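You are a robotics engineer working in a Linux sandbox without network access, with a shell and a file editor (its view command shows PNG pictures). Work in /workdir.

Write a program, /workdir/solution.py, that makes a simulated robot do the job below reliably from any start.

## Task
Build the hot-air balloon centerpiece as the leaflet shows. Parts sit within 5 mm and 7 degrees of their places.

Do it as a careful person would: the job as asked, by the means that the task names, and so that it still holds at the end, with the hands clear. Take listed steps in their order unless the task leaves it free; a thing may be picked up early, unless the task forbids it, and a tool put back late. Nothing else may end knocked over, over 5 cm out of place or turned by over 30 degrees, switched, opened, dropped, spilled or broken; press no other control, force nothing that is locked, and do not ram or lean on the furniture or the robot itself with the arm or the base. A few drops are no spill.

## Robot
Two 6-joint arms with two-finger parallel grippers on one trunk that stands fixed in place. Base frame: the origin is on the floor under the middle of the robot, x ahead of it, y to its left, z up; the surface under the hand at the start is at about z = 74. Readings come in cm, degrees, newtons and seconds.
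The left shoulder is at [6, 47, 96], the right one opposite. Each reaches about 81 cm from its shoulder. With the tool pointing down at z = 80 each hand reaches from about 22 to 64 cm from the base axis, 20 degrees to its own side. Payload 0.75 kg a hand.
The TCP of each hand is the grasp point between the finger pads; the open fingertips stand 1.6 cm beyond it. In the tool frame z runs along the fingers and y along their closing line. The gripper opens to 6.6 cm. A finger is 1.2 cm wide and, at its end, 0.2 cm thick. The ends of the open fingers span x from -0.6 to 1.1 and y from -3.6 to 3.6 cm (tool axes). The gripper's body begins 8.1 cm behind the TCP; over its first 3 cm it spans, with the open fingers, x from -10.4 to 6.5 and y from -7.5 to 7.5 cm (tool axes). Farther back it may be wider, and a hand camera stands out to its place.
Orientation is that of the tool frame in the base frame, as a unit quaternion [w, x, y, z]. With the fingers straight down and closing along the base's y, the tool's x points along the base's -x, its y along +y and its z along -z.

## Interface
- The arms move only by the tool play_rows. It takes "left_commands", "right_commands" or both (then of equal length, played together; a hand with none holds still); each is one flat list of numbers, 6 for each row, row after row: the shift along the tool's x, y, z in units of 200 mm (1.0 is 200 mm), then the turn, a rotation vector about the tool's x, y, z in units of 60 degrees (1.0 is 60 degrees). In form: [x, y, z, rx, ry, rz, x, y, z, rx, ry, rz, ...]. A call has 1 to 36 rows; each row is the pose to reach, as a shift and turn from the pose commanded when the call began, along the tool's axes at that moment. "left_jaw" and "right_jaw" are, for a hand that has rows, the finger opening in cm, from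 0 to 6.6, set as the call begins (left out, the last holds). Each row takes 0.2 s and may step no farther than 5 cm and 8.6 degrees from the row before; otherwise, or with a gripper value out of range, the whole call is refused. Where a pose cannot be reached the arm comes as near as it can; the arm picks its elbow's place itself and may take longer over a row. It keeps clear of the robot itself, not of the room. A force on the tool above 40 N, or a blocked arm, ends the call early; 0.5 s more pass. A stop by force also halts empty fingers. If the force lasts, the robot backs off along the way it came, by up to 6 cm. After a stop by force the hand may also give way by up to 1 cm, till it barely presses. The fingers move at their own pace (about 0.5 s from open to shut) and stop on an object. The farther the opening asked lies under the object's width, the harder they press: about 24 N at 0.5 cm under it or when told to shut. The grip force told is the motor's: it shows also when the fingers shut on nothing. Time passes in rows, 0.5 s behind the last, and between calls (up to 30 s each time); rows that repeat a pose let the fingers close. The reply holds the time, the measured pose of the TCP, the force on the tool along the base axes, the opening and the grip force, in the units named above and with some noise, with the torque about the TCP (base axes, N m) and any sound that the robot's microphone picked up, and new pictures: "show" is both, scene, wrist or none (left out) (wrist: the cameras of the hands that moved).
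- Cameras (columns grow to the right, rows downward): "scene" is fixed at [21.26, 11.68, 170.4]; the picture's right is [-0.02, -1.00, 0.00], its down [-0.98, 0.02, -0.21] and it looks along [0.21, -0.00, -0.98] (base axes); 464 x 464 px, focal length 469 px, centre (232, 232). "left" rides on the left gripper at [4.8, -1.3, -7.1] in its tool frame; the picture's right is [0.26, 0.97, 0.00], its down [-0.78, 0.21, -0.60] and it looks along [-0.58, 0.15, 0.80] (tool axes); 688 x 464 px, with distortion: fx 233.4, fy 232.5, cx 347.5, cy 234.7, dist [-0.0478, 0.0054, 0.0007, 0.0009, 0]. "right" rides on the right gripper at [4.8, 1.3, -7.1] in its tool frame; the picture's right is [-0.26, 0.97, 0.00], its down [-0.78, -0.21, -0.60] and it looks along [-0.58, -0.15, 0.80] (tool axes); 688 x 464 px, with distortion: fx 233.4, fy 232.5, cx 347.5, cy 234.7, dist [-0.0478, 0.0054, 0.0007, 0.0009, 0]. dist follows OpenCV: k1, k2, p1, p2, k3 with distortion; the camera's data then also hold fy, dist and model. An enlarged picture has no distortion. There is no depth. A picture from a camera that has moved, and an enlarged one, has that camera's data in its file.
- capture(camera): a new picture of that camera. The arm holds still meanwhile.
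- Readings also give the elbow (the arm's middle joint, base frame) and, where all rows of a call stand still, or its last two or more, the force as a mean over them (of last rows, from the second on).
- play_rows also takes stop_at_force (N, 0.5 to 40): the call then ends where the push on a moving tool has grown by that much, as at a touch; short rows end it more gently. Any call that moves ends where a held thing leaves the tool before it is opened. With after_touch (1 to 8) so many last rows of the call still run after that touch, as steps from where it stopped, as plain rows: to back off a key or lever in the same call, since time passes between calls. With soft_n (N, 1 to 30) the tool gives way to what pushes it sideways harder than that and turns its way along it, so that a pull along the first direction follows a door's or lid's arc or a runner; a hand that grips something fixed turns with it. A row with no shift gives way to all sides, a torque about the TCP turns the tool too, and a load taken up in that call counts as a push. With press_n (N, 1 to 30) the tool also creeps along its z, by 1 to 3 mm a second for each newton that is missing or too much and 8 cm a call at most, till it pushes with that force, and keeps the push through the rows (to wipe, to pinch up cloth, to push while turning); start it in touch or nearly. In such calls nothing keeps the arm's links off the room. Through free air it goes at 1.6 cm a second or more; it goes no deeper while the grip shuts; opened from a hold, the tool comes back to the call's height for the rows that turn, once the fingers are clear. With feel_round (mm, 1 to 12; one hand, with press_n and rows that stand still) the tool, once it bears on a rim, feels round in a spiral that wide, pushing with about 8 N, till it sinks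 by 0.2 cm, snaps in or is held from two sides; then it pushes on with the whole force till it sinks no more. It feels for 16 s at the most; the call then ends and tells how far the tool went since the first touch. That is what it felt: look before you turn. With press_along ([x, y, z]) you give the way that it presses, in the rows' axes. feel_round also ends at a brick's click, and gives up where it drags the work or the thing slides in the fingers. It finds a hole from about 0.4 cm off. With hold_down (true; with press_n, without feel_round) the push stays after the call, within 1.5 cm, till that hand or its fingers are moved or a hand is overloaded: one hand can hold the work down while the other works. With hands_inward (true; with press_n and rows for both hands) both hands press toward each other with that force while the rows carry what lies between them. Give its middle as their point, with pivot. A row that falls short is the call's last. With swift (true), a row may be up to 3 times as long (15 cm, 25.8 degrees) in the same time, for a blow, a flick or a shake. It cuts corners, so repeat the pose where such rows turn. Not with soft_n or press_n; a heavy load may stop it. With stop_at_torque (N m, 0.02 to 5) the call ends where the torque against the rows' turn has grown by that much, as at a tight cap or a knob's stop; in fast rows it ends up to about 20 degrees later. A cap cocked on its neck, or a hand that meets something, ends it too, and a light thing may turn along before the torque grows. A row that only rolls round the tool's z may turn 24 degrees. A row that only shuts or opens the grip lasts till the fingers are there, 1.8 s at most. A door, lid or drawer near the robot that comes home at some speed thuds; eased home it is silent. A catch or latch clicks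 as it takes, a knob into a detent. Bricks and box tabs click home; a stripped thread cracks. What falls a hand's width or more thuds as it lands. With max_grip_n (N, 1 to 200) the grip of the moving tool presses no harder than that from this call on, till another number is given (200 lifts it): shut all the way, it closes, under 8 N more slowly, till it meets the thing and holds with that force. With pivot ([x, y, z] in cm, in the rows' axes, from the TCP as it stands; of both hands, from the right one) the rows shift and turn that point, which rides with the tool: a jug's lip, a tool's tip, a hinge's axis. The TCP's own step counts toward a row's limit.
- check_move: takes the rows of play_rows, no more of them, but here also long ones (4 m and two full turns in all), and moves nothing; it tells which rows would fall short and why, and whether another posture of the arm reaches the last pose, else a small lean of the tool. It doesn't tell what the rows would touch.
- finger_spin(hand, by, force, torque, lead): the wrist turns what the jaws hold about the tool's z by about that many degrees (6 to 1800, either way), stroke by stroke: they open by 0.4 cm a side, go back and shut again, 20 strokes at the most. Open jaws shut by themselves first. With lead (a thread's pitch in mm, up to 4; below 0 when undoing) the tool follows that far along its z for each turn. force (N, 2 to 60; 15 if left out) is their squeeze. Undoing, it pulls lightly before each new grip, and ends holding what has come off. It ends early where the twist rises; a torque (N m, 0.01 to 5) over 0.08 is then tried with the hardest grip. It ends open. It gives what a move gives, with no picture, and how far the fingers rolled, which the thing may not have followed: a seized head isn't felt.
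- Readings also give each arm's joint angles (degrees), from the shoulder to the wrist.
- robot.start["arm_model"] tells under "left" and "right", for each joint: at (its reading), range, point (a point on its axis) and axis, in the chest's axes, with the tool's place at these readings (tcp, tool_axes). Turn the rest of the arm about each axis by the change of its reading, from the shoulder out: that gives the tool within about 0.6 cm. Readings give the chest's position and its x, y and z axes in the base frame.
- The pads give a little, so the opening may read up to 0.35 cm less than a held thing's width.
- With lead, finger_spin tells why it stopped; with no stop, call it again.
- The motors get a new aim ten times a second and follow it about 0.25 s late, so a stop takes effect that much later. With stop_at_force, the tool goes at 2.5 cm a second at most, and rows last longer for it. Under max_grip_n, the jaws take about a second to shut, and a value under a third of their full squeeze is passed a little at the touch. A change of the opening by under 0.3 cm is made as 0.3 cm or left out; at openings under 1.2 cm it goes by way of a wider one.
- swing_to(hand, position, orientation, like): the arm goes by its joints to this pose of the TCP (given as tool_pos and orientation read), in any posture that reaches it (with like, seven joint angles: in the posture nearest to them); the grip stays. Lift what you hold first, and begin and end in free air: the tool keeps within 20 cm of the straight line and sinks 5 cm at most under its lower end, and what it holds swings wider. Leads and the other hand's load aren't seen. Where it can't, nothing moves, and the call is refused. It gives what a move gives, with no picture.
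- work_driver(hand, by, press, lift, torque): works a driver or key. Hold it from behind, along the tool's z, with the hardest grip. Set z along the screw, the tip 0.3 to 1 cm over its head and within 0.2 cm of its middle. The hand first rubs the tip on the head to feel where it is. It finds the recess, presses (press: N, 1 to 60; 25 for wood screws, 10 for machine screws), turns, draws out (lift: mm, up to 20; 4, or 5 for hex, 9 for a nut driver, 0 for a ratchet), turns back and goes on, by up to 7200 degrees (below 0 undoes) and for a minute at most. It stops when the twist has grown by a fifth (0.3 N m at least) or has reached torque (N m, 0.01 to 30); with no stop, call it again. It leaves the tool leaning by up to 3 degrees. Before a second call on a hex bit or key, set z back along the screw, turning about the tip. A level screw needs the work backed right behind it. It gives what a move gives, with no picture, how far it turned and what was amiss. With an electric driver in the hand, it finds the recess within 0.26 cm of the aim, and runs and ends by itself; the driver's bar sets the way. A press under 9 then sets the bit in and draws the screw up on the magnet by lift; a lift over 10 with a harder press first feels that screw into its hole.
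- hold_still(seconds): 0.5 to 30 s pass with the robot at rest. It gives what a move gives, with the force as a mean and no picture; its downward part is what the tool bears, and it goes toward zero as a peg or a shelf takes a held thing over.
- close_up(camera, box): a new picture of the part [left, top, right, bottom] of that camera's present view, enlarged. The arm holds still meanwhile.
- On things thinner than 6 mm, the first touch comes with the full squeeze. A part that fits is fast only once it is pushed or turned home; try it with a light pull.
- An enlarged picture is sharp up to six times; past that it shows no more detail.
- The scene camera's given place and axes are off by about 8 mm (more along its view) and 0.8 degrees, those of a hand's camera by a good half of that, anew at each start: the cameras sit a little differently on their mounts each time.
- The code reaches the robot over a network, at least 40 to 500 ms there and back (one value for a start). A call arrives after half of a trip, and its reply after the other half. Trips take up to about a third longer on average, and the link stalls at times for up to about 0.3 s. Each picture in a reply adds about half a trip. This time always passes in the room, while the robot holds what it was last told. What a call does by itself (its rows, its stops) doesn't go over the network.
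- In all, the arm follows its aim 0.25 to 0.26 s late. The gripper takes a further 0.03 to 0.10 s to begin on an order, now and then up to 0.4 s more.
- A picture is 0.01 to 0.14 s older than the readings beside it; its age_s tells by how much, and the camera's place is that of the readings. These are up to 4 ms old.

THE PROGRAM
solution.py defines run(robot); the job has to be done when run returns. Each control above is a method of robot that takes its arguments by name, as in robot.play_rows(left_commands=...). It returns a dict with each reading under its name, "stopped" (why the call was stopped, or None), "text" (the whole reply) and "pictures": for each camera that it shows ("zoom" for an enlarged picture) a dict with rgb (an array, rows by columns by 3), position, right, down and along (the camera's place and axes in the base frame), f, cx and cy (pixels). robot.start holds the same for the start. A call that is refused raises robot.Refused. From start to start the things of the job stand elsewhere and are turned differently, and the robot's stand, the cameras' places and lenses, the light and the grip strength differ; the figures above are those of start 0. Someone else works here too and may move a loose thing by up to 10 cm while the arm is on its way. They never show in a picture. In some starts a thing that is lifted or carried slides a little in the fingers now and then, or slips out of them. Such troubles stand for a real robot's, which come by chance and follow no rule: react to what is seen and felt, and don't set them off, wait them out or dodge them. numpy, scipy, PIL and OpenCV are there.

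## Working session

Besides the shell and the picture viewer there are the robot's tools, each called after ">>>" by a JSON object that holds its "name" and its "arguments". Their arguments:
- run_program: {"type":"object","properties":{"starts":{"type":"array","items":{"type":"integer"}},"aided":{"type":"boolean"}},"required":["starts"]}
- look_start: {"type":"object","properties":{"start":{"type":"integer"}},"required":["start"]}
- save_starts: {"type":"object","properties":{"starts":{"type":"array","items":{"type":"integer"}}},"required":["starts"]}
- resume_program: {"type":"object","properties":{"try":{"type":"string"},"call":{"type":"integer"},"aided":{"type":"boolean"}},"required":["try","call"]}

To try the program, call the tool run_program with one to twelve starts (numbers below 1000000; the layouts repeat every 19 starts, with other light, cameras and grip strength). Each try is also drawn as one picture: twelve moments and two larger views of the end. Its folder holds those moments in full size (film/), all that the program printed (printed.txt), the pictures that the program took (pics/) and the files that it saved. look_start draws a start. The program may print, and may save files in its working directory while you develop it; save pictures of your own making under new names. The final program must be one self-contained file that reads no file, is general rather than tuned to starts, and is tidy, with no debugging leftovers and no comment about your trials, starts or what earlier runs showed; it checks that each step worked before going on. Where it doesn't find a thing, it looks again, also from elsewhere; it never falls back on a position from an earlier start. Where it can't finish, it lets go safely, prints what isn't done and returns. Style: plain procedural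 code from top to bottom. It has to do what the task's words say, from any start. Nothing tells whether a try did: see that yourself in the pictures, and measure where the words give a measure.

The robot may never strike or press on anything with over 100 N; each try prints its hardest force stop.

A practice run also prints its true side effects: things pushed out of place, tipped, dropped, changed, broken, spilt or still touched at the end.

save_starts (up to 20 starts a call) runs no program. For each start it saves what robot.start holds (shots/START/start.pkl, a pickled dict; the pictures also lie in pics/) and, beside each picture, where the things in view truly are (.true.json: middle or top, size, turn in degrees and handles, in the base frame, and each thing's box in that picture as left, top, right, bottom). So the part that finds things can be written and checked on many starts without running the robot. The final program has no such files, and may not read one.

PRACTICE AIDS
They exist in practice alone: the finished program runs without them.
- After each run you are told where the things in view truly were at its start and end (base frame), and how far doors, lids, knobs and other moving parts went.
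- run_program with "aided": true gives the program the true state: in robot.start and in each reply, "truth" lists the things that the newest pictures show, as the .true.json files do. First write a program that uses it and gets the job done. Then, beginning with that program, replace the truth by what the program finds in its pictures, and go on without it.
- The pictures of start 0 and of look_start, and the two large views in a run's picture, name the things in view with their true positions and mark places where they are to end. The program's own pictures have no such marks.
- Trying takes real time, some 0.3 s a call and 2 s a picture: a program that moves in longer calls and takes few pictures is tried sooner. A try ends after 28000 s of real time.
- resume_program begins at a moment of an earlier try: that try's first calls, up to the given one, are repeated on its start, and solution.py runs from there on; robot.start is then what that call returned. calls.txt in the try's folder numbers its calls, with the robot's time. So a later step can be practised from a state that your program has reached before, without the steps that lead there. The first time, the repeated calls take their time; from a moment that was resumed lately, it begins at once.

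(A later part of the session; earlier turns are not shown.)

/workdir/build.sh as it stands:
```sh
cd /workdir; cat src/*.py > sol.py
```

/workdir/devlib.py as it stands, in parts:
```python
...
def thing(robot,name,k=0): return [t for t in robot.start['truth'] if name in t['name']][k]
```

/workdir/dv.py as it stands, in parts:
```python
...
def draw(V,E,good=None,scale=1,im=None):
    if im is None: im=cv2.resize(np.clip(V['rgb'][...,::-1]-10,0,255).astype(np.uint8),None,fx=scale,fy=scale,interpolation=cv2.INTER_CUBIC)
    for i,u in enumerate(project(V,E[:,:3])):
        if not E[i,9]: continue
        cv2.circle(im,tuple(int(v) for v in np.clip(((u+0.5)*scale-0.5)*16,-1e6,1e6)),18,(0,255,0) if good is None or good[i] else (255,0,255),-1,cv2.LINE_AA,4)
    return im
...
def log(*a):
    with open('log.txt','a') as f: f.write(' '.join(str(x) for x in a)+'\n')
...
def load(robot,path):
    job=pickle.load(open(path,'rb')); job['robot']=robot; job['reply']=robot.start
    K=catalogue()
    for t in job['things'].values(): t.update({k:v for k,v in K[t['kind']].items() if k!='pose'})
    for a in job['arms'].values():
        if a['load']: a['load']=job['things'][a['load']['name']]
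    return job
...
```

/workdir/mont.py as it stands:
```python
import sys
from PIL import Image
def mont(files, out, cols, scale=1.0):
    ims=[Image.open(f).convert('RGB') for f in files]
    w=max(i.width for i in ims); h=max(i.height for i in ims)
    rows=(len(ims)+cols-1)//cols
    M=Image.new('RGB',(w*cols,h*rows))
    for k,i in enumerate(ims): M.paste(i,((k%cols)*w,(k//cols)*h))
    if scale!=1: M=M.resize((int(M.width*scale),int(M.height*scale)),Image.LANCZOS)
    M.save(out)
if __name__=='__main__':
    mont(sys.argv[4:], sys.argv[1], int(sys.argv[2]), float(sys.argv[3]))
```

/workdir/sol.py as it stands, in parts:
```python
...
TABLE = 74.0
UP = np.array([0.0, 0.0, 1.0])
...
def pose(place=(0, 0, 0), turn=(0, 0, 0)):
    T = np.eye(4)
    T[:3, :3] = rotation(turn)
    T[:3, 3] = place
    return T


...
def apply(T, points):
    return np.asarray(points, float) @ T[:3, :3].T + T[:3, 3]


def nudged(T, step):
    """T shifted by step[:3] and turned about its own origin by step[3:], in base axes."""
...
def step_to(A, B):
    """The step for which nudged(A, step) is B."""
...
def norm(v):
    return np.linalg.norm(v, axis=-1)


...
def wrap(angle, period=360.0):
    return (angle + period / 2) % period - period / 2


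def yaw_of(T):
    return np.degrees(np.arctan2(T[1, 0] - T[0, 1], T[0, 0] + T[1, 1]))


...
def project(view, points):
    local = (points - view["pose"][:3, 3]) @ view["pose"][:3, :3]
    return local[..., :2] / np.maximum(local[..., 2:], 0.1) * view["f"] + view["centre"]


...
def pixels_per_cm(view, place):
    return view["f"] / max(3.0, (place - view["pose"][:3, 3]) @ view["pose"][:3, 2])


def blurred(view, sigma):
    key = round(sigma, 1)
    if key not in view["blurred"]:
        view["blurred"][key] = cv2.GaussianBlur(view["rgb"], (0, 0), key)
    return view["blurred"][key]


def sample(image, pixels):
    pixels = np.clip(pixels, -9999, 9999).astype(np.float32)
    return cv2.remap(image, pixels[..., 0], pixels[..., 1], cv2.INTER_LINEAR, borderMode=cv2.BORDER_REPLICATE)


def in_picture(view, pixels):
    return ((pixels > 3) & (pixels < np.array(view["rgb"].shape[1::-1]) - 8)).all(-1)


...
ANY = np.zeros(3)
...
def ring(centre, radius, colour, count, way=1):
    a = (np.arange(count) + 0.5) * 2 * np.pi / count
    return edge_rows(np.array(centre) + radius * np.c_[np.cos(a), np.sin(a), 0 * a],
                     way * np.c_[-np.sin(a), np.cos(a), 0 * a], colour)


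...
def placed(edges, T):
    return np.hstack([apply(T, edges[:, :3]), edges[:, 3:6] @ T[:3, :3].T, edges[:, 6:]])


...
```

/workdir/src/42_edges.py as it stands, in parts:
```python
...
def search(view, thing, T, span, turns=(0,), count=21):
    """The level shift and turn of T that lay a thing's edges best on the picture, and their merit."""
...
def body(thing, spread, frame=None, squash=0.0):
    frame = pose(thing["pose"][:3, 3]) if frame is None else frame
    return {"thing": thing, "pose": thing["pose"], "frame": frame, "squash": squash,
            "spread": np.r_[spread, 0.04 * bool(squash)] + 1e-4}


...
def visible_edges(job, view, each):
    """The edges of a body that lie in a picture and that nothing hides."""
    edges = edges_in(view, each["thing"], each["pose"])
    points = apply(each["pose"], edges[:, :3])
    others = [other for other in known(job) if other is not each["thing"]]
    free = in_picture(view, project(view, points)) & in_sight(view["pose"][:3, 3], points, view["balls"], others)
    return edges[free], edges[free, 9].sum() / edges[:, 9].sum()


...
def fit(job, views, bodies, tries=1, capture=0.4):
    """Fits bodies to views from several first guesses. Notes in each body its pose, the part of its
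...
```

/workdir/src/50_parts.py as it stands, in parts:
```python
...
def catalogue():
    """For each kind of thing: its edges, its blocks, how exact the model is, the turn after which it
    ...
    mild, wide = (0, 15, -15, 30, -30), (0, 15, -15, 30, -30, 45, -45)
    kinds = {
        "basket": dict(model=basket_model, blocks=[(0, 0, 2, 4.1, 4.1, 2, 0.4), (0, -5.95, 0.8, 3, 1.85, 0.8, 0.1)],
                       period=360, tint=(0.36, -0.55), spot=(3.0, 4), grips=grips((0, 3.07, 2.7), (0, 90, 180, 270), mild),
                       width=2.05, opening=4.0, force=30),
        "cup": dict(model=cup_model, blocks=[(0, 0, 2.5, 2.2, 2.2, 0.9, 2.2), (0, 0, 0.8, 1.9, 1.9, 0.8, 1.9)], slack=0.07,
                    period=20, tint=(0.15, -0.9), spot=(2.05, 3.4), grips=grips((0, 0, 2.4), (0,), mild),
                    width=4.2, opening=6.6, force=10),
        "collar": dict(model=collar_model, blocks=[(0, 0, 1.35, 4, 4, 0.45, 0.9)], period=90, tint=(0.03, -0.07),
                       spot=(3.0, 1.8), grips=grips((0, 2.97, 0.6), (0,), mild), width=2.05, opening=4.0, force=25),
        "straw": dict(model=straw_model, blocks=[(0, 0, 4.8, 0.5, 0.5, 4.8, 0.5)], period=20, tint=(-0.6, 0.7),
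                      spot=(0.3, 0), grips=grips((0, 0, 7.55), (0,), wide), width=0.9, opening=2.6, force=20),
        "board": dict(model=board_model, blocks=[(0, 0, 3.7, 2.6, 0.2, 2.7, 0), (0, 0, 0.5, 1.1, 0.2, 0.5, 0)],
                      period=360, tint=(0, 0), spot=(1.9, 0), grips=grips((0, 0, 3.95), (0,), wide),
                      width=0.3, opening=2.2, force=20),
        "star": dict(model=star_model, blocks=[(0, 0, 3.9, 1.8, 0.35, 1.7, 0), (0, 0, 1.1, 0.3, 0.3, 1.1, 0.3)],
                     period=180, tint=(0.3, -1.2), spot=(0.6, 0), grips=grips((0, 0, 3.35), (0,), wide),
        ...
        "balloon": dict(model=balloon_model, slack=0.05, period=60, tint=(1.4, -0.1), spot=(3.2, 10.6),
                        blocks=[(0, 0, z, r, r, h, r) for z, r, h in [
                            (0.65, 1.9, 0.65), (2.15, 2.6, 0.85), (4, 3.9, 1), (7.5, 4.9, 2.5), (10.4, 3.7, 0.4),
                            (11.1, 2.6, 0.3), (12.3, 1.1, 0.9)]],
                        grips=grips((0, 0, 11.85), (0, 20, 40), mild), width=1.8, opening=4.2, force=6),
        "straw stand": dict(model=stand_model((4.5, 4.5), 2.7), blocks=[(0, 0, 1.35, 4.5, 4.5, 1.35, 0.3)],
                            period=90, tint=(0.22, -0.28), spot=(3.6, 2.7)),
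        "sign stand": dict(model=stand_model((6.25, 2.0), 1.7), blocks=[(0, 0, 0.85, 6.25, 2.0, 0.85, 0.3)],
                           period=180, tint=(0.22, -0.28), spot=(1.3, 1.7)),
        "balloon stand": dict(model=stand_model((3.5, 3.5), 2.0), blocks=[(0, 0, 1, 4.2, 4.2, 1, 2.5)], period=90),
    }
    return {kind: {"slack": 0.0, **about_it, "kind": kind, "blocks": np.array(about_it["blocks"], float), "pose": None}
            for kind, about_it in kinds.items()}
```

>>> {"name": "run_program", "arguments": {"starts": [19,20,21,22,23,24,25,26,27,28], "aided": true}}

```text
start 19: the program ran to its end; ended at 10 s after 5 calls; force stops 0; side effects: none; picture: runs/018_start19/film.png
truly, at the start (base frame, cm): wooden balloon basket middle [34.8, 10.7, 76.0], turned 6.0 degrees; yellow mint cup middle [33.8, 30.9, 75.7], turned 61.0 degrees; wide blue straw middle [43.9, 31.6, 79.4], turned -90.0 degrees; wide blue straw middle [49.1, 31.6, 79.4], turned -90.0 degrees; wide blue straw middle [43.9, 26.4, 79.4], turned -90.0 degrees; wide blue straw middle [49.1, 26.4, 79.4], turned -90.0 degrees; white balloon collar middle [48.8, 0.2, 74.9], turned 168.0 degrees; striped paper balloon middle [53.0, -12.5, 81.3], turned -90.0 degrees; gold star topper middle [57.5, 24.8, 77.4], turned -90.0 degrees; small chalkboard middle [57.5, 18.2, 77.9], turned -90.0 degrees
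truly, at the end (base frame, cm): wooden balloon basket middle [34.8, 10.7, 76.0], turned 6.0 degrees; yellow mint cup middle [33.8, 30.9, 75.7], turned 61.0 degrees; wide blue straw middle [43.9, 31.6, 79.4], turned -90.0 degrees; wide blue straw middle [49.1, 31.6, 79.4], turned -90.0 degrees; wide blue straw middle [43.9, 26.4, 79.4], turned -90.0 degrees; wide blue straw middle [49.1, 26.4, 79.4], turned -90.0 degrees; white balloon collar middle [48.8, 0.2, 74.9], turned 168.0 degrees; striped paper balloon middle [53.0, -12.5, 81.3], turned -90.0 degrees; gold star topper middle [57.5, 24.8, 77.4], turned -90.0 degrees; small chalkboard middle [57.5, 18.2, 77.9], turned -90.0 degrees; pink cart wheel middle [34.5, -54.7, 79.1], turned -90.0 degrees; pink cart wheel middle [34.5, -44.3, 79.1], turned -90.0 degrees; white scalloped rail middle [40.5, -49.5, 76.5], turned -90.0 degrees; white cart upright middle [53.0, -54.0, 81.7], turned -90.0 degrees; white cart upright middle [53.0, -45.0, 81.7], turned -90.0 degrees; white scalloped rail middle [46.5, -49.5, 76.5], turned -90.0 degrees

start 20: the program ran to its end; ended at 12 s after 5 calls; force stops 0; side effects: none; picture: runs/018_start20/film.png
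truly, at the start (base frame, cm): wooden balloon basket middle [51.8, -1.3, 76.0], turned 145.0 degrees; yellow mint cup middle [37.8, -8.0, 75.7], turned -119.0 degrees; wide blue straw middle [38.9, 26.6, 79.4], turned -90.0 degrees; wide blue straw middle [44.1, 26.6, 79.4], turned -90.0 degrees; wide blue straw middle [38.9, 21.4, 79.4], turned -90.0 degrees; wide blue straw middle [44.1, 21.4, 79.4], turned -90.0 degrees; white balloon collar middle [30.7, 12.3, 74.9], turned 131.0 degrees; striped paper balloon middle [48.0, -17.5, 81.3], turned -90.0 degrees; gold star topper middle [52.5, 19.8, 77.4], turned -90.0 degrees; small chalkboard middle [52.5, 13.2, 77.9], turned -90.0 degrees; leaflet middle [71.0, -0.3, 87.3], turned -91.0 degrees
truly, at the end (base frame, cm): wooden balloon basket middle [51.8, -1.3, 76.0], turned 145.0 degrees; yellow mint cup middle [37.8, -8.0, 75.7], turned -119.0 degrees; wide blue straw middle [38.9, 26.6, 79.4], turned -90.0 degrees; wide blue straw middle [44.1, 26.6, 79.4], turned -90.0 degrees; wide blue straw middle [38.9, 21.4, 79.4], turned -90.0 degrees; wide blue straw middle [44.1, 21.4, 79.4], turned -90.0 degrees; white balloon collar middle [30.7, 12.3, 74.9], turned 131.0 degrees; striped paper balloon middle [48.0, -17.5, 81.3], turned -90.0 degrees; gold star topper middle [52.5, 19.8, 77.4], turned -90.0 degrees; small chalkboard middle [52.5, 13.2, 77.9], turned -90.0 degrees; pink cart wheel middle [29.5, -49.3, 79.1], turned -90.0 degrees; pink cart wheel middle [29.5, -59.7, 79.1], turned -90.0 degrees; white cart upright middle [48.0, -50.0, 81.7], turned -90.0 degrees; white cart upright middle [48.0, -59.0, 81.7], turned -90.0 degrees; white scalloped rail middle [35.5, -54.5, 76.5], turned -90.0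 degrees; white scalloped rail middle [41.5, -54.5, 76.5], turned -90.0 degrees

start 21: the program ran to its end; ended at 11 s after 5 calls; force stops 0; side effects: none; picture: runs/018_start21/film.png
truly, at the start (base frame, cm): wooden balloon basket middle [32.9, 8.5, 76.0], turned 166.0 degrees; yellow mint cup middle [51.7, 30.6, 75.7], turned 6.0 degrees; wide blue straw middle [38.9, 26.6, 79.4], turned -90.0 degrees; wide blue straw middle [44.1, 26.6, 79.4], turned -90.0 degrees; wide blue straw middle [38.9, 21.4, 79.4], turned -90.0 degrees; wide blue straw middle [44.1, 21.4, 79.4], turned -90.0 degrees; white balloon collar middle [47.7, 0.2, 74.9], turned 138.0 degrees; striped paper balloon middle [48.0, -17.5, 81.3], turned -90.0 degrees; gold star topper middle [52.5, 19.8, 77.4], turned -90.0 degrees; small chalkboard middle [52.5, 13.2, 77.9], turned -90.0 degrees; leaflet middle [74.0, 11.3, 87.3], turned -93.0 degrees
truly, at the end (base frame, cm): wooden balloon basket middle [32.9, 8.5, 76.0], turned 166.0 degrees; yellow mint cup middle [51.7, 30.6, 75.7], turned 6.0 degrees; wide blue straw middle [38.9, 26.6, 79.4], turned -90.0 degrees; wide blue straw middle [44.1, 26.6, 79.4], turned -90.0 degrees; wide blue straw middle [38.9, 21.4, 79.4], turned -90.0 degrees; wide blue straw middle [44.1, 21.4, 79.4], turned -90.0 degrees; white balloon collar middle [47.7, 0.2, 74.9], turned 138.0 degrees; striped paper balloon middle [48.0, -17.5, 81.3], turned -90.0 degrees; gold star topper middle [52.5, 19.8, 77.4], turned -90.0 degrees; small chalkboard middle [52.5, 13.2, 77.9], turned -90.0 degrees; pink cart wheel middle [29.5, -49.3, 79.1], turned -90.0 degrees; white cart upright middle [48.0, -50.0, 81.7], turned -90.0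 degrees; pink cart wheel middle [29.5, -59.7, 79.1], turned -90.0 degrees; white cart upright middle [48.0, -59.0, 81.7], turned -90.0 degrees; white scalloped rail middle [35.5, -54.5, 76.5], turned -90.0 degrees; white scalloped rail middle [41.5, -54.5, 76.5], turned -90.0 degrees

start 22: the program ran to its end; ended at 13 s after 5 calls; force stops 0; side effects: none; picture: runs/018_start22/film.png
truly, at the start (base frame, cm): wooden balloon basket middle [40.9, 12.9, 76.0], turned 53.0 degrees; yellow mint cup middle [35.3, 32.7, 75.7], turned 68.0 degrees; wide blue straw middle [43.9, 31.6, 79.4], turned -90.0 degrees; wide blue straw middle [49.1, 31.6, 79.4], turned -90.0 degrees; wide blue straw middle [43.9, 26.4, 79.4], turned -90.0 degrees; wide blue straw middle [49.1, 26.4, 79.4], turned -90.0 degrees; white balloon collar middle [40.0, -7.9, 74.9], turned -129.0 degrees; striped paper balloon middle [53.0, -12.5, 81.3], turned -90.0 degrees; gold star topper middle [57.5, 24.8, 77.4], turned -90.0 degrees; small chalkboard middle [57.5, 18.2, 77.9], turned -90.0 degrees; leaflet middle [75.7, 10.6, 87.3], turned -74.0 degrees
truly, at the end (base frame, cm): wooden balloon basket middle [40.9, 12.9, 76.0], turned 53.0 degrees; yellow mint cup middle [35.3, 32.7, 75.7], turned 68.0 degrees; wide blue straw middle [43.9, 31.6, 79.4], turned -90.0 degrees; wide blue straw middle [49.1, 31.6, 79.4], turned -90.0 degrees; wide blue straw middle [43.9, 26.4, 79.4], turned -90.0 degrees; wide blue straw middle [49.1, 26.4, 79.4], turned -90.0 degrees; white balloon collar middle [40.0, -7.9, 74.9], turned -129.0 degrees; striped paper balloon middle [53.0, -12.5, 81.3], turned -90.0 degrees; gold star topper middle [57.5, 24.8, 77.4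], turned -90.0 degrees; small chalkboard middle [57.5, 18.2, 77.9], turned -90.0 degrees; pink cart wheel middle [34.5, -54.7, 79.1], turned -90.0 degrees; pink cart wheel middle [34.5, -44.3, 79.1], turned -90.0 degrees; white scalloped rail middle [40.5, -49.5, 76.5], turned -90.0 degrees; white cart upright middle [53.0, -54.0, 81.7], turned -90.0 degrees; white scalloped rail middle [46.5, -49.5, 76.5], turned -90.0 degrees; white cart upright middle [53.0, -45.0, 81.7], turned -90.0 degrees

start 23: the program ran to its end; ended at 11 s after 5 calls; force stops 0; side effects: none; picture: runs/018_start23/film.png
truly, at the start (base frame, cm): wooden balloon basket middle [35.7, 8.7, 76.0], turned 97.0 degrees; yellow mint cup middle [47.8, 0.3, 75.7], turned -152.0 degrees; wide blue straw middle [38.9, 26.6, 79.4], turned -90.0 degrees; wide blue straw middle [44.1, 26.6, 79.4], turned -90.0 degrees; wide blue straw middle [38.9, 21.4, 79.4], turned -90.0 degrees; wide blue straw middle [44.1, 21.4, 79.4], turned -90.0 degrees; white balloon collar middle [34.0, -27.5, 74.9], turned 76.0 degrees; striped paper balloon middle [48.0, -17.5, 81.3], turned -90.0 degrees; gold star topper middle [52.5, 19.8, 77.4], turned -90.0 degrees; small chalkboard middle [52.5, 13.2, 77.9], turned -90.0 degrees; leaflet middle [72.9, 3.0, 87.3], turned -93.0 degrees
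truly, at the end (base frame, cm): wooden balloon basket middle [35.7, 8.7, 76.0], turned 97.0 degrees; yellow mint cup middle [47.8, 0.3, 75.7], turned -152.0 degrees; wide blue straw middle [38.9, 26.6, 79.4], turned -90.0 degrees; wide blue straw middle [44.1, 26.6, 79.4], turned -90.0 degrees; wide blue straw middle [38.9, 21.4, 79.4], turned -90.0 degrees; wide blue straw middle [44.1, 21.4, 79.4], turned -90.0 degrees; white balloon collar middle [34.0, -27.5, 74.9], turned 76.0 degrees; striped paper balloon middle [48.0, -17.5, 81.3], turned -90.0 degrees; gold star topper middle [52.5, 19.8, 77.4], turned -90.0 degrees; small chalkboard middle [52.5, 13.2, 77.9], turned -90.0 degrees; pink cart wheel middle [29.5, -49.3, 79.1], turned -90.0 degrees; pink cart wheel middle [29.5, -59.7, 79.1], turned -90.0 degrees; white cart upright middle [48.0, -50.0, 81.7], turned -90.0 degrees; white cart upright middle [48.0, -59.0, 81.7], turned -90.0 degrees; white scalloped rail middle [35.5, -54.5, 76.5], turned -90.0 degrees; white scalloped rail middle [41.5, -54.5, 76.5], turned -90.0 degrees

start 24: the program ran to its end; ended at 14 s after 5 calls; force stops 0; side effects: none; picture: runs/018_start24/film.png
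truly, at the start (base frame, cm): wooden balloon basket middle [35.8, 3.2, 76.0], turned -99.0 degrees; yellow mint cup middle [58.8, 18.6, 75.7], turned 1.0 degrees; wide blue straw middle [38.9, 26.6, 79.4], turned -90.0 degrees; wide blue straw middle [44.1, 26.6, 79.4], turned -90.0 degrees; wide blue straw middle [38.9, 21.4, 79.4], turned -90.0 degrees; wide blue straw middle [44.1, 21.4, 79.4], turned -90.0 degrees; white balloon collar middle [35.2, -24.0, 74.9], turned -129.0 degrees; striped paper balloon middle [48.0, -17.5, 81.3], turned -90.0 degrees; gold star topper middle [52.5, 19.8, 77.4], turned -90.0 degrees; small chalkboard middle [52.5, 13.2, 77.9], turned -90.0 degrees
truly, at the end (base frame, cm): wooden balloon basket middle [35.8, 3.2, 76.0], turned -99.0 degrees; yellow mint cup middle [58.8, 18.6, 75.7], turned 1.0 degrees; wide blue straw middle [38.9, 26.6, 79.4], turned -90.0 degrees; wide blue straw middle [44.1, 26.6, 79.4], turned -90.0 degrees; wide blue straw middle [38.9, 21.4, 79.4], turned -90.0 degrees; wide blue straw middle [44.1, 21.4, 79.4], turned -90.0 degrees; white balloon collar middle [35.2, -24.0, 74.9], turned -129.0 degrees; striped paper balloon middle [48.0, -17.5, 81.3], turned -90.0 degrees; gold star topper middle [52.5, 19.8, 77.4], turned -90.0 degrees; small chalkboard middle [52.5, 13.2, 77.9], turned -90.0 degrees; pink cart wheel middle [29.5, -49.3, 79.1], turned -90.0 degrees; pink cart wheel middle [29.5, -59.7, 79.1], turned -90.0 degrees; white cart upright middle [48.0, -50.0, 81.7], turned -90.0 degrees; white cart upright middle [48.0, -59.0, 81.7], turned -90.0 degrees; white scalloped rail middle [35.5, -54.5, 76.5], turned -90.0 degrees; white scalloped rail middle [41.5, -54.5, 76.5],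 turned -90.0 degrees

start 25: the program ran to its end; ended at 12 s after 5 calls; force stops 0; side effects: none; picture: runs/018_start25/film.png
truly, at the start (base frame, cm): wooden balloon basket middle [39.3, 10.9, 76.0], turned 96.0 degrees; yellow mint cup middle [45.0, 22.2, 75.7], turned -169.0 degrees; wide blue straw middle [38.9, 36.6, 79.4], turned -90.0 degrees; wide blue straw middle [44.1, 36.6, 79.4], turned -90.0 degrees; wide blue straw middle [38.9, 31.4, 79.4], turned -90.0 degrees; wide blue straw middle [44.1, 31.4, 79.4], turned -90.0 degrees; white balloon collar middle [32.1, -6.6, 74.9], turned 143.0 degrees; striped paper balloon middle [48.0, -7.5, 81.3], turned -90.0 degrees; gold star topper middle [52.5, 29.8, 77.4], turned -90.0 degrees; small chalkboard middle [52.5, 23.2, 77.9], turned -90.0 degrees; leaflet middle [69.2, 15.5, 87.3], turned -104.0 degrees; pink cart wheel middle [29.5, -39.3, 79.1], turned -90.0 degrees; white cart upright middle [48.0, -40.0, 81.7], turned -90.0 degrees
truly, at the end (base frame, cm): wooden balloon basket middle [39.3, 10.9, 76.0], turned 96.0 degrees; yellow mint cup middle [45.0, 22.2, 75.7], turned -169.0 degrees; wide blue straw middle [38.9, 36.6, 79.4], turned -90.0 degrees; wide blue straw middle [44.1, 36.6, 79.4], turned -90.0 degrees; wide blue straw middle [38.9, 31.4, 79.4], turned -90.0 degrees; wide blue straw middle [44.1, 31.4, 79.4], turned -90.0 degrees; white balloon collar middle [32.1, -6.6, 74.9], turned 143.0 degrees; striped paper balloon middle [48.0, -7.5, 81.3], turned -90.0 degrees; gold star topper middle [52.5, 29.8, 77.4], turned -90.0 degrees; small chalkboard middle [52.5, 23.2, 77.9], turned -90.0 degrees; pink cart wheel middle [29.5, -49.7,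 79.1], turned -90.0 degrees; white cart upright middle [48.0, -49.0, 81.7], turned -90.0 degrees; white scalloped rail middle [35.5, -44.5, 76.5], turned -90.0 degrees; pink cart wheel middle [29.5, -39.3, 79.1], turned -90.0 degrees; white cart upright middle [48.0, -40.0, 81.7], turned -90.0 degrees; white scalloped rail middle [41.5, -44.5, 76.5], turned -90.0 degrees

start 26: the program ran to its end; ended at 12 s after 5 calls; force stops 0; side effects: none; picture: runs/018_start26/film.png
truly, at the start (base frame, cm): wooden balloon basket middle [47.2, 22.8, 76.0], turned 180.0 degrees; yellow mint cup middle [49.8, 5.6, 75.7], turned 157.0 degrees; wide blue straw middle [43.9, 36.6, 79.4], turned -90.0 degrees; wide blue straw middle [49.1, 36.6, 79.4], turned -90.0 degrees; wide blue straw middle [43.9, 31.4, 79.4], turned -90.0 degrees; wide blue straw middle [49.1, 31.4, 79.4], turned -90.0 degrees; white balloon collar middle [38.6, -6.3, 74.9], turned 114.0 degrees; striped paper balloon middle [53.0, -7.5, 81.3], turned -90.0 degrees; gold star topper middle [57.5, 29.8, 77.4], turned -90.0 degrees; small chalkboard middle [57.5, 23.2, 77.9], turned -90.0 degrees
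truly, at the end (base frame, cm): wooden balloon basket middle [47.2, 22.8, 76.0], turned 180.0 degrees; yellow mint cup middle [49.8, 5.6, 75.7], turned 157.0 degrees; wide blue straw middle [43.9, 36.6, 79.4], turned -90.0 degrees; wide blue straw middle [49.1, 36.6, 79.4], turned -90.0 degrees; wide blue straw middle [43.9, 31.4, 79.4], turned -90.0 degrees; wide blue straw middle [49.1, 31.4, 79.4], turned -90.0 degrees; white balloon collar middle [38.6, -6.3, 74.9], turned 114.0 degrees; striped paper balloon middle [53.0, -7.5, 81.3], turned -90.0 degrees; gold star topper middle [57.5, 29.8, 77.4], turned -90.0 degrees; small chalkboard middle [57.5, 23.2, 77.9], turned -90.0 degrees; pink cart wheel middle [34.5, -49.7, 79.1], turned -90.0 degrees; pink cart wheel middle [34.5, -39.3, 79.1], turned -90.0 degrees; white cart upright middle [53.0, -49.0, 81.7], turned -90.0 degrees; white scalloped rail middle [40.5, -44.5, 76.5], turned -90.0 degrees; white scalloped rail middle [46.5, -44.5, 76.5], turned -90.0 degrees; white cart upright middle [53.0, -40.0, 81.7], turned -90.0 degrees

start 27: the program ran to its end; ended at 11 s after 5 calls; force stops 0; side effects: none; picture: runs/018_start27/film.png
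truly, at the start (base frame, cm): wooden balloon basket middle [46.5, 12.2, 76.0], turned 22.0 degrees; yellow mint cup middle [41.4, -1.4, 75.7], turned -83.0 degrees; wide blue straw middle [43.9, 31.6, 79.4], turned -90.0 degrees; wide blue straw middle [49.1, 31.6, 79.4], turned -90.0 degrees; wide blue straw middle [43.9, 26.4, 79.4], turned -90.0 degrees; wide blue straw middle [49.1, 26.4, 79.4], turned -90.0 degrees; white balloon collar middle [38.0, -12.7, 74.9], turned -45.0 degrees; striped paper balloon middle [53.0, -12.5, 81.3], turned -90.0 degrees; gold star topper middle [57.5, 24.8, 77.4], turned -90.0 degrees; small chalkboard middle [57.5, 18.2, 77.9], turned -90.0 degrees
truly, at the end (base frame, cm): wooden balloon basket middle [46.5, 12.2, 76.0], turned 22.0 degrees; yellow mint cup middle [41.4, -1.4, 75.7], turned -83.0 degrees; wide blue straw middle [43.9, 31.6, 79.4], turned -90.0 degrees; wide blue straw middle [49.1, 31.6, 79.4], turned -90.0 degrees; wide blue straw middle [43.9, 26.4, 79.4], turned -90.0 degrees; wide blue straw middle [49.1, 26.4, 79.4], turned -90.0 degrees; white balloon collar middle [38.0, -12.7, 74.9], turned -45.0 degrees; striped paper balloon middle [53.0, -12.5, 81.3], turned -90.0 degrees; gold star topper middle [57.5, 24.8, 77.4], turned -90.0 degrees; small chalkboard middle [57.5, 18.2, 77.9], turned -90.0 degrees; pink cart wheel middle [34.5, -54.7, 79.1], turned -90.0 degrees; pink cart wheel middle [34.5, -44.3, 79.1], turned -90.0 degrees; white scalloped rail middle [40.5, -49.5, 76.5], turned -90.0 degrees; white cart upright middle [53.0, -54.0, 81.7], turned -90.0 degrees; white scalloped rail middle [46.5, -49.5, 76.5], turned -90.0 degrees; white cart upright middle [53.0, -45.0, 81.7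], turned -90.0 degrees

start 28: the program ran to its end; ended at 11 s after 5 calls; force stops 0; side effects: none; picture: runs/018_start28/film.png
truly, at the start (base frame, cm): wooden balloon basket middle [37.5, 4.6, 76.0], turned -97.0 degrees; yellow mint cup middle [48.7, -6.9, 75.7], turned 138.0 degrees; wide blue straw middle [38.9, 26.6, 79.4], turned -90.0 degrees; wide blue straw middle [44.1, 26.6, 79.4], turned -90.0 degrees; wide blue straw middle [38.9, 21.4, 79.4], turned -90.0 degrees; wide blue straw middle [44.1, 21.4, 79.4], turned -90.0 degrees; white balloon collar middle [34.0, -19.9, 74.9], turned -80.0 degrees; striped paper balloon middle [48.0, -17.5, 81.3], turned -90.0 degrees; gold star topper middle [52.5, 19.8, 77.4], turned -90.0 degrees; small chalkboard middle [52.5, 13.2, 77.9], turned -90.0 degrees; leaflet middle [73.5, 12.0, 87.3], turned -93.0 degrees
truly, at the end (base frame, cm): wooden balloon basket middle [37.5, 4.6, 76.0], turned -97.0 degrees; yellow mint cup middle [48.7, -6.9, 75.7], turned 138.0 degrees; wide blue straw middle [38.9, 26.6, 79.4], turned -90.0 degrees; wide blue straw middle [44.1, 26.6, 79.4], turned -90.0 degrees; wide blue straw middle [38.9, 21.4, 79.4], turned -90.0 degrees; wide blue straw middle [44.1, 21.4, 79.4], turned -90.0 degrees; white balloon collar middle [34.0, -19.9, 74.9], turned -80.0 degrees; striped paper balloon middle [48.0, -17.5, 81.3], turned -90.0 degrees; gold star topper middle [52.5, 19.8, 77.4], turned -90.0 degrees; small chalkboard middle [52.5, 13.2, 77.9], turned -90.0 degrees; pink cart wheel middle [29.5, -49.3, 79.1], turned -90.0 degrees; white cart upright middle [48.0, -50.0, 81.7], turned -90.0 degrees; pink cart wheel middle [29.5, -59.7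, 79.1], turned -90.0 degrees; white cart upright middle [48.0, -59.0, 81.7], turned -90.0 degrees; white scalloped rail middle [35.5, -54.5, 76.5], turned -90.0 degrees; white scalloped rail middle [41.5, -54.5, 76.5], turned -90.0 degrees
```

```bash
cd /workdir; cat runs/018_*/log.txt | grep -c True; python3 mont.py tmp/a.png 6 0.66 runs/018_start{19,20,21,23,25,26}/v01*.png  runs/018_start{19,20,21,23,25,26}/v02*.png runs/018_start{19,20,21,23,25,26}/v03*.png
```

```text
20
```

View /workdir/tmp/a.png

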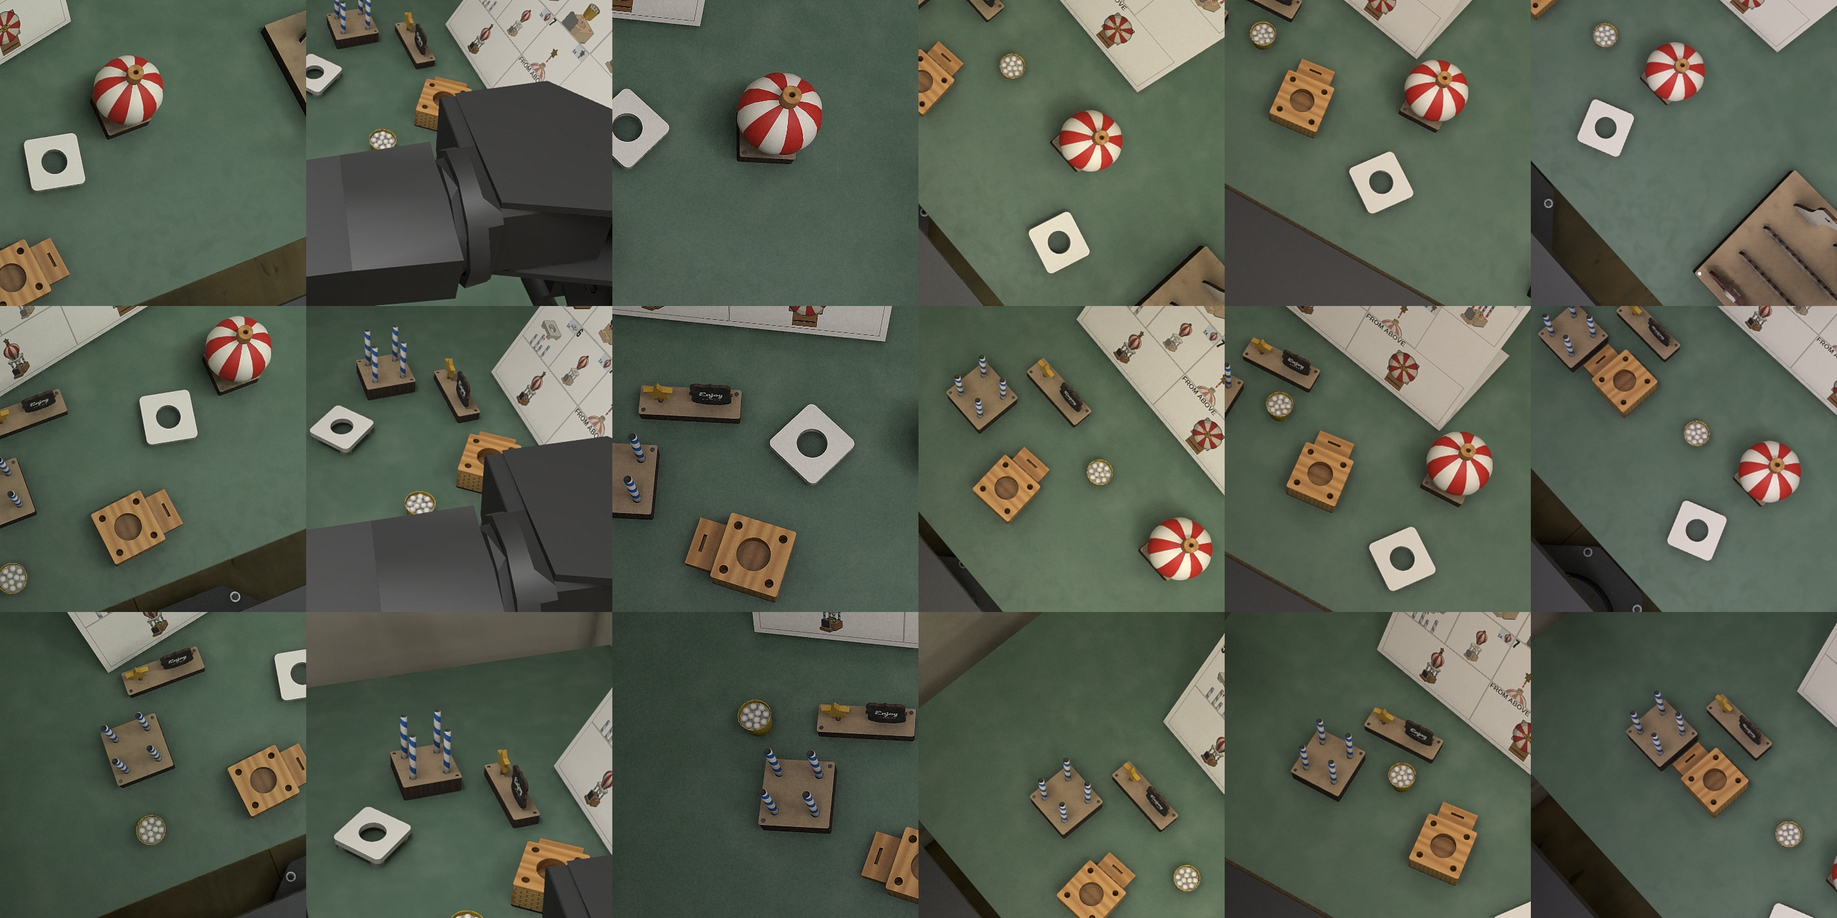

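```bash
cd /workdir; cat > src/70_find.py <<'E'

# ---------------------------------------------------------------- finding things

AREA = np.array([(24, -40), (68, 46)])


def tinted_places(view, thing, rest, count):
    """The places on the table round which a picture is most like a thing's tint."""
    radius, height = thing["spot"]
    xs, ys = (np.arange(low, high, 0.25) for low, high in AREA.T)
    grid = np.dstack([*np.meshgrid(xs, ys), np.full((len(ys), len(xs)), TABLE + apply(rest, height * UP)[2])])
    pixels = project(view, grid)
    colour = np.log(sample(blurred(view, 0.7), pixels))
    off = norm(colour[..., ::2] - colour[..., 1:2] - thing["tint"]) / (0.15 + 0.3 * norm(thing["tint"]))
    bright = colour[..., 1] - np.median(colour[..., 1])
    like = np.exp(-off ** 2) * in_picture(view, pixels) * np.clip(1 + 2 * thing["shade"] * bright - abs(thing["shade"]), 0, 1)
    offsets = np.arange(-16, 17) * 0.25
    kernel = np.exp(-((np.hypot(*np.meshgrid(offsets, offsets)) - radius) / 0.4) ** 2)
    inside = np.exp(-(np.hypot(*np.meshgrid(offsets, offsets)) / 0.6) ** 2) * (thing["kind"] in ("collar", "cup"))
    like = cv2.filter2D(like, -1, kernel / kernel.sum() - 0.5 * inside / max(inside.sum(), 1))
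    peaks = (like == cv2.dilate(like, np.ones((17, 17)))) & (like > 0.06)
    return [np.r_[place[:2], TABLE] for place in grid[peaks][np.argsort(-like[peaks])[:count]]]


def turns_of(thing, rest):
    period = thing["period"] if rest[2, 2] > 0.9 else 360
    return np.arange(0, period, 6.0 if period > 20 else period)


def recognise(job, view, thing, rests=(np.eye(4),)):
    """The likeliest sighting of a thing anywhere on the table, at rest in one of some ways."""
    guesses = []
    for rest in rests:
        for place in tinted_places(view, thing, rest, 5):
            guesses.append(search(view, thing, nudged(rest, place), thing["span"], turns_of(thing, rest), int(5 * thing["span"]) + 4))
    sightings = [fit(job, [view], [body(dict(thing, pose=T), (0.5, 0.5, 1.0, 2, 2, 4))], capture=0.5)
                 for _, T in sorted(guesses, key=lambda each: -each[0])[:3]]
    return max(sightings, key=lambda each: each["share"] * each["in view"] ** 0.5, default=None)
E
python3 - <<'E'
p='/workdir/src/50_parts.py'; s=open(p).read()
s=s.replace('{"slack": 0.0, **about_it','{"slack": 0.0, "shade": 0, "span": 1.2, **about_it')
s=s.replace('period=90, tint=(0.03, -0.07),','period=90, tint=(0.03, -0.07), shade=1,')
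s=s.replace('period=180, tint=(0.22, -0.28), spot=(1.3, 1.7)','period=180, tint=(0.22, -0.28), spot=(1.3, 1.7), span=5')
open(p,'w').write(s)
p='/workdir/src/42_edges.py'; s=open(p).read()
s=s.replace('if other is not each["thing"]]','if other["name"] != each["thing"]["name"]]')
open(p,'w').write(s)
E
cat >> dv.py <<'E'
def ld(r,n):
    import glob
    V=pickle.load(open(glob.glob(f'/workdir/runs/{r}/v{n:02d}_*.pkl')[0],'rb')); V['blurred']={}; V.setdefault('drift',np.zeros(6)); V.setdefault('balls',np.zeros((0,4))); return V
def true_poses(st):
    out={}; k=0
    for t in st:
        T=pose(t['centre'][:2]+[t['foot_top_z'][0]],(0,0,t['yaw'])); n=t['name']
        if 'balloon basket' in n: out['basket']=T@pose((0,1.85,0))
        elif 'blue straw' in n: k+=1; out[f'straw {k}']=T
        else:
            for key,kind in (('balloon collar','collar'),('mint cup','cup'),('small chalk','board'),('gold star t','star'),('paper bal','balloon')):
                if key in n: out[kind]=T
    if k==4: out['straw stand']=pose([*np.mean([out[f'straw {k}'][:2,3] for k in (1,2,3,4)],0),74])
    if 'board' in out: out['sign stand']=nudged(out['board'],[0,2.85,-0.7])
    return out
E
cat > tmp/f1.py <<'E'
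import sys,time; sys.path.insert(0,'/workdir')
from dv import *
K=catalogue(); job=dict(things={})
for s in range(19,29):
    Vs=[ld(f'018_start{s}',k) for k in (1,2,3)]; TP=true_poses(pickle.load(open(f'runs/018_start{s}/parked.job','rb'))['start']['truth']); t0=time.time(); line=''
    for n in ('basket','cup','collar','balloon','straw stand','sign stand'):
        th=dict(K[n],name=n); line+=f' | {n[:4]}'
        for V in Vs:
            f=recognise(job,V,th)
            if f is None: line+='    -  '; continue
            e=step_to(TP[n],f['found']); ok=norm(e[:2])<3.5 and (th['period']<=20 or abs(wrap(yaw_of(f['found'])-yaw_of(TP[n]),th['period']))<5)
            line+=f" {'+' if ok else 'x'}{f['share']*100:3.0f}/{f['in view']*9:1.0f}"
    print(s,line,round(time.time()-t0))
E
sh build.sh; python3 tmp/f1.py
```

```text
19  | bask x 19/9 + 97/9 + 98/8 | cup x 32/9 x 34/9 + 66/9 | coll + 95/9 + 95/9 + 90/4 | ball x 21/9 x 24/9    -   | stra x 44/9 + 92/4 + 92/9 | sign x 33/9 + 81/7 + 73/9 22
20  | bask + 58/9 + 56/9 + 57/9 | cup + 54/9 + 64/9 x 23/9 | coll +100/5 +100/9 +100/9 | ball    -      -      -   | stra + 87/9 + 87/9 + 87/9 | sign + 73/9 + 69/9 + 69/9 19
21  | bask x 33/4 +100/9 x 21/9 | cup x 37/9 x 42/9 + 68/9 | coll + 93/6 + 93/9 x 44/5 | ball x 19/9    -      -   | stra x 75/3 +100/5 + 96/9 | sign x 91/4 + 67/9 + 67/9 20
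22  | bask +100/5 +100/9 +100/9 | cup x 42/9 x 54/6 x 42/9 | coll +100/9 +100/9 x 31/9 | ball +100/9 + 99/9    -   | stra x 29/6 +100/6 + 92/9 | sign x 64/7 + 91/8 + 85/9 21
23  | bask x 21/9 +100/9 +100/8 | cup + 66/9 x 38/9 x 40/9 | coll +100/9 x 34/9 x 24/8 | ball + 99/9 +100/9    -   | stra x 61/6 + 94/9 + 92/9 | sign x 50/9 + 83/9 + 83/9 21
24  | bask +100/9 +100/9 +100/5 | cup x 32/9 + 63/9 + 46/9 | coll +100/9 x 29/9 x 45/9 | ball + 99/9 +100/9    -   | stra x 44/9 + 96/9 + 96/9 | sign x 48/9 + 85/9 + 85/9 20
25  | bask + 95/9 + 95/9 + 95/9 | cup + 44/9 + 37/9 + 42/9 | coll + 95/9 + 95/9 x 39/9 | ball x 25/9 x 24/9    -   | stra x 46/9 x 40/9 + 88/9 | sign x 58/9 + 67/9 + 67/9 21
26  | bask x 13/9 +100/9 +100/9 | cup + 67/9 x 34/9 x 33/9 | coll +100/9 +100/9 x 15/9 | ball + 98/9 +100/9    -   | stra x 50/9 + 92/8 + 88/9 | sign x 52/9 + 95/7 + 83/9 21
27  | bask x 22/7 + 95/9 + 95/9 | cup + 77/9 + 77/9 x 30/9 | coll + 95/9 + 95/9 x 37/9 | ball x 26/9 x 25/9    -   | stra x 50/9 x 50/9 + 96/9 | sign x 50/9 + 78/6 + 69/9 20
28  | bask +100/6 +100/9 x 25/9 | cup + 68/9 + 54/9 x 29/9 | coll + 90/9 x 50/9 x 40/6 | ball x 23/9 x 20/7    -   | stra x 44/9 + 94/6 + 94/9 | sign x 31/9 + 67/9 + 67/9 20
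```

```bash
cd /workdir; cat > tmp/f2.py <<'E'
import sys,time; sys.path.insert(0,'/workdir')
from dv import *
K=catalogue(); job=dict(things={}); ims=[]
for s,k,n in ((19,1,'balloon'),(25,1,'balloon'),(21,1,'balloon'),(22,3,'cup'),(25,2,'cup'),(20,2,'basket')):
    V=ld(f'018_start{s}',k); TP=true_poses(pickle.load(open(f'runs/018_start{s}/parked.job','rb'))['start']['truth']); th=dict(K[n],name=n)
    print(s,n,TP[n][:3,3],np.array(tinted_places(V,th,np.eye(4),5))[:,:2].tolist())
    m,T=search(V,th,TP[n],3,turns_of(th,np.eye(4)),25); f=fit(job,[V],[body(dict(th,pose=T),(.5,.5,1,2,2,4))],capture=.5); print(m,f['share'],f['in view'],step_to(TP[n],f['found']))
    im=draw(V,placed(f['edges'][0],f['found']),scale=3); c=(project(V,apply(f['found'],(0,0,3)))*3).astype(int); c=np.clip(c,250,464*3-250)
    for b in V['balls']:
        u=project(V,b[:3])*3
        if (b[:3]-V['pose'][:3,3])@V['pose'][:3,2]>3: cv2.circle(im,(int(u[0]),int(u[1])),int(b[3]*3*pixels_per_cm(V,b[:3])),(255,255,0))
    ims.append(im[c[1]-250:c[1]+250,c[0]-250:c[0]+250] if n!='basket' else cv2.resize(im,(500,500)))
    r,h=th['spot']; P=apply(f['found'],ring((0,0,h),r,ANY,12)[:,:3]); c=np.log(sample(V['rgb'],project(V,P)[None])[0]); print((c[:,::2]-c[:,1:2]).T)
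grid(ims,3,'tmp/a.png')
E
python3 tmp/f2.py
```

```text
19 balloon [ 53.  -12.5  74.7] [[53.0, -11.0], [53.5, -8.0], [49.75, -11.5], [58.75, -9.5], [51.25, -16.75]]
0.9705804720177204 0.9921875 1.0 [ 1.78 -0.31  0.41 -0.11 -0.46  0.38]
[[ 0.01  1.14  0.02  1.13  0.01  1.13  0.02  0.99  0.01  0.99  0.01  1.1 ]
 [-0.09 -0.16 -0.1  -0.16 -0.1  -0.15 -0.09 -0.09 -0.08 -0.11 -0.08 -0.15]]
25 balloon [48.  -7.5 74.7] [[45.5, -7.75], [42.75, -5.5], [44.25, -10.75], [46.75, -2.0], [49.75, -12.0]]
0.9657688861440754 0.9920634920634921 1.0 [-0.05  0.6   0.1  -0.03 -0.03  0.73]
[[ 0.06  1.21  0.07  1.19  0.07  1.21  0.07  1.12  0.06  1.    0.06  1.14]
 [-0.1  -0.18 -0.1  -0.19 -0.11 -0.15 -0.1  -0.15 -0.09 -0.1  -0.09 -0.17]]
21 balloon [ 48.  -17.5  74.7] [[46.5, -16.0], [43.25, -16.25], [47.0, -13.0], [44.75, -21.5], [52.25, -14.25]]
0.9758733551884031 1.0 1.0 [ 0.13 -0.21  0.36 -0.07  0.1   0.3 ]
[[ 0.03  1.21  0.04  1.21  0.05  1.18  0.05  1.04  0.04  1.04  0.04  1.18]
 [-0.06 -0.07 -0.05 -0.18 -0.07 -0.11 -0.05 -0.11 -0.05 -0.04 -0.05 -0.1 ]]
22 cup [35.3 32.7 74. ] [[36.25, 33.0], [57.25, 26.25], [60.75, 26.25], [36.25, 29.0], [40.5, 14.5]]
0.3702522494584101 0.35919055649241155 1.0 [ 0.98  0.16  0.34  0.02 -0.12 -0.  ]
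[[ 0.04  0.04  0.05  0.07  0.05  0.14  0.15  0.14  0.11  0.08  0.07  0.06]
 [-0.1  -0.1  -0.13 -0.23 -0.31 -0.89 -1.02 -0.94 -0.51 -0.29 -0.28 -0.15]]
25 cup [45.  22.2 74. ] [[44.25, 22.75], [54.25, 31.0], [50.75, 31.25], [37.0, 11.25], [41.0, 12.5]]
0.326138702566162 0.3709949409780776 1.0 [-0.77  0.58  0.08  0.09 -0.2  -0.  ]
[[ 0.16  0.17  0.09  0.12  0.09  0.09  0.09  0.1   0.12  0.14  0.1   0.12]
 [-1.03 -1.07 -0.47 -0.31 -0.17 -0.18 -0.17 -0.19 -0.26 -0.41 -0.36 -0.89]]
20 basket [50.74 -2.82 74.  ] [[51.5, -0.5], [40.25, 21.5], [51.0, 21.0], [55.25, 19.5], [52.75, 17.0]]
0.5244781691049254 0.5633802816901409 1.0 [ 0.41  0.66 -0.03  0.1   0.14 -0.06]
[[ 0.33  0.3   0.32  0.01  0.    0.02  0.01  0.02  0.3   0.29  0.31  0.29]
 [-0.53 -0.51 -0.51 -0.02 -0.01 -0.01 -0.01 -0.02 -0.53 -0.49 -0.5  -0.5 ]]
```

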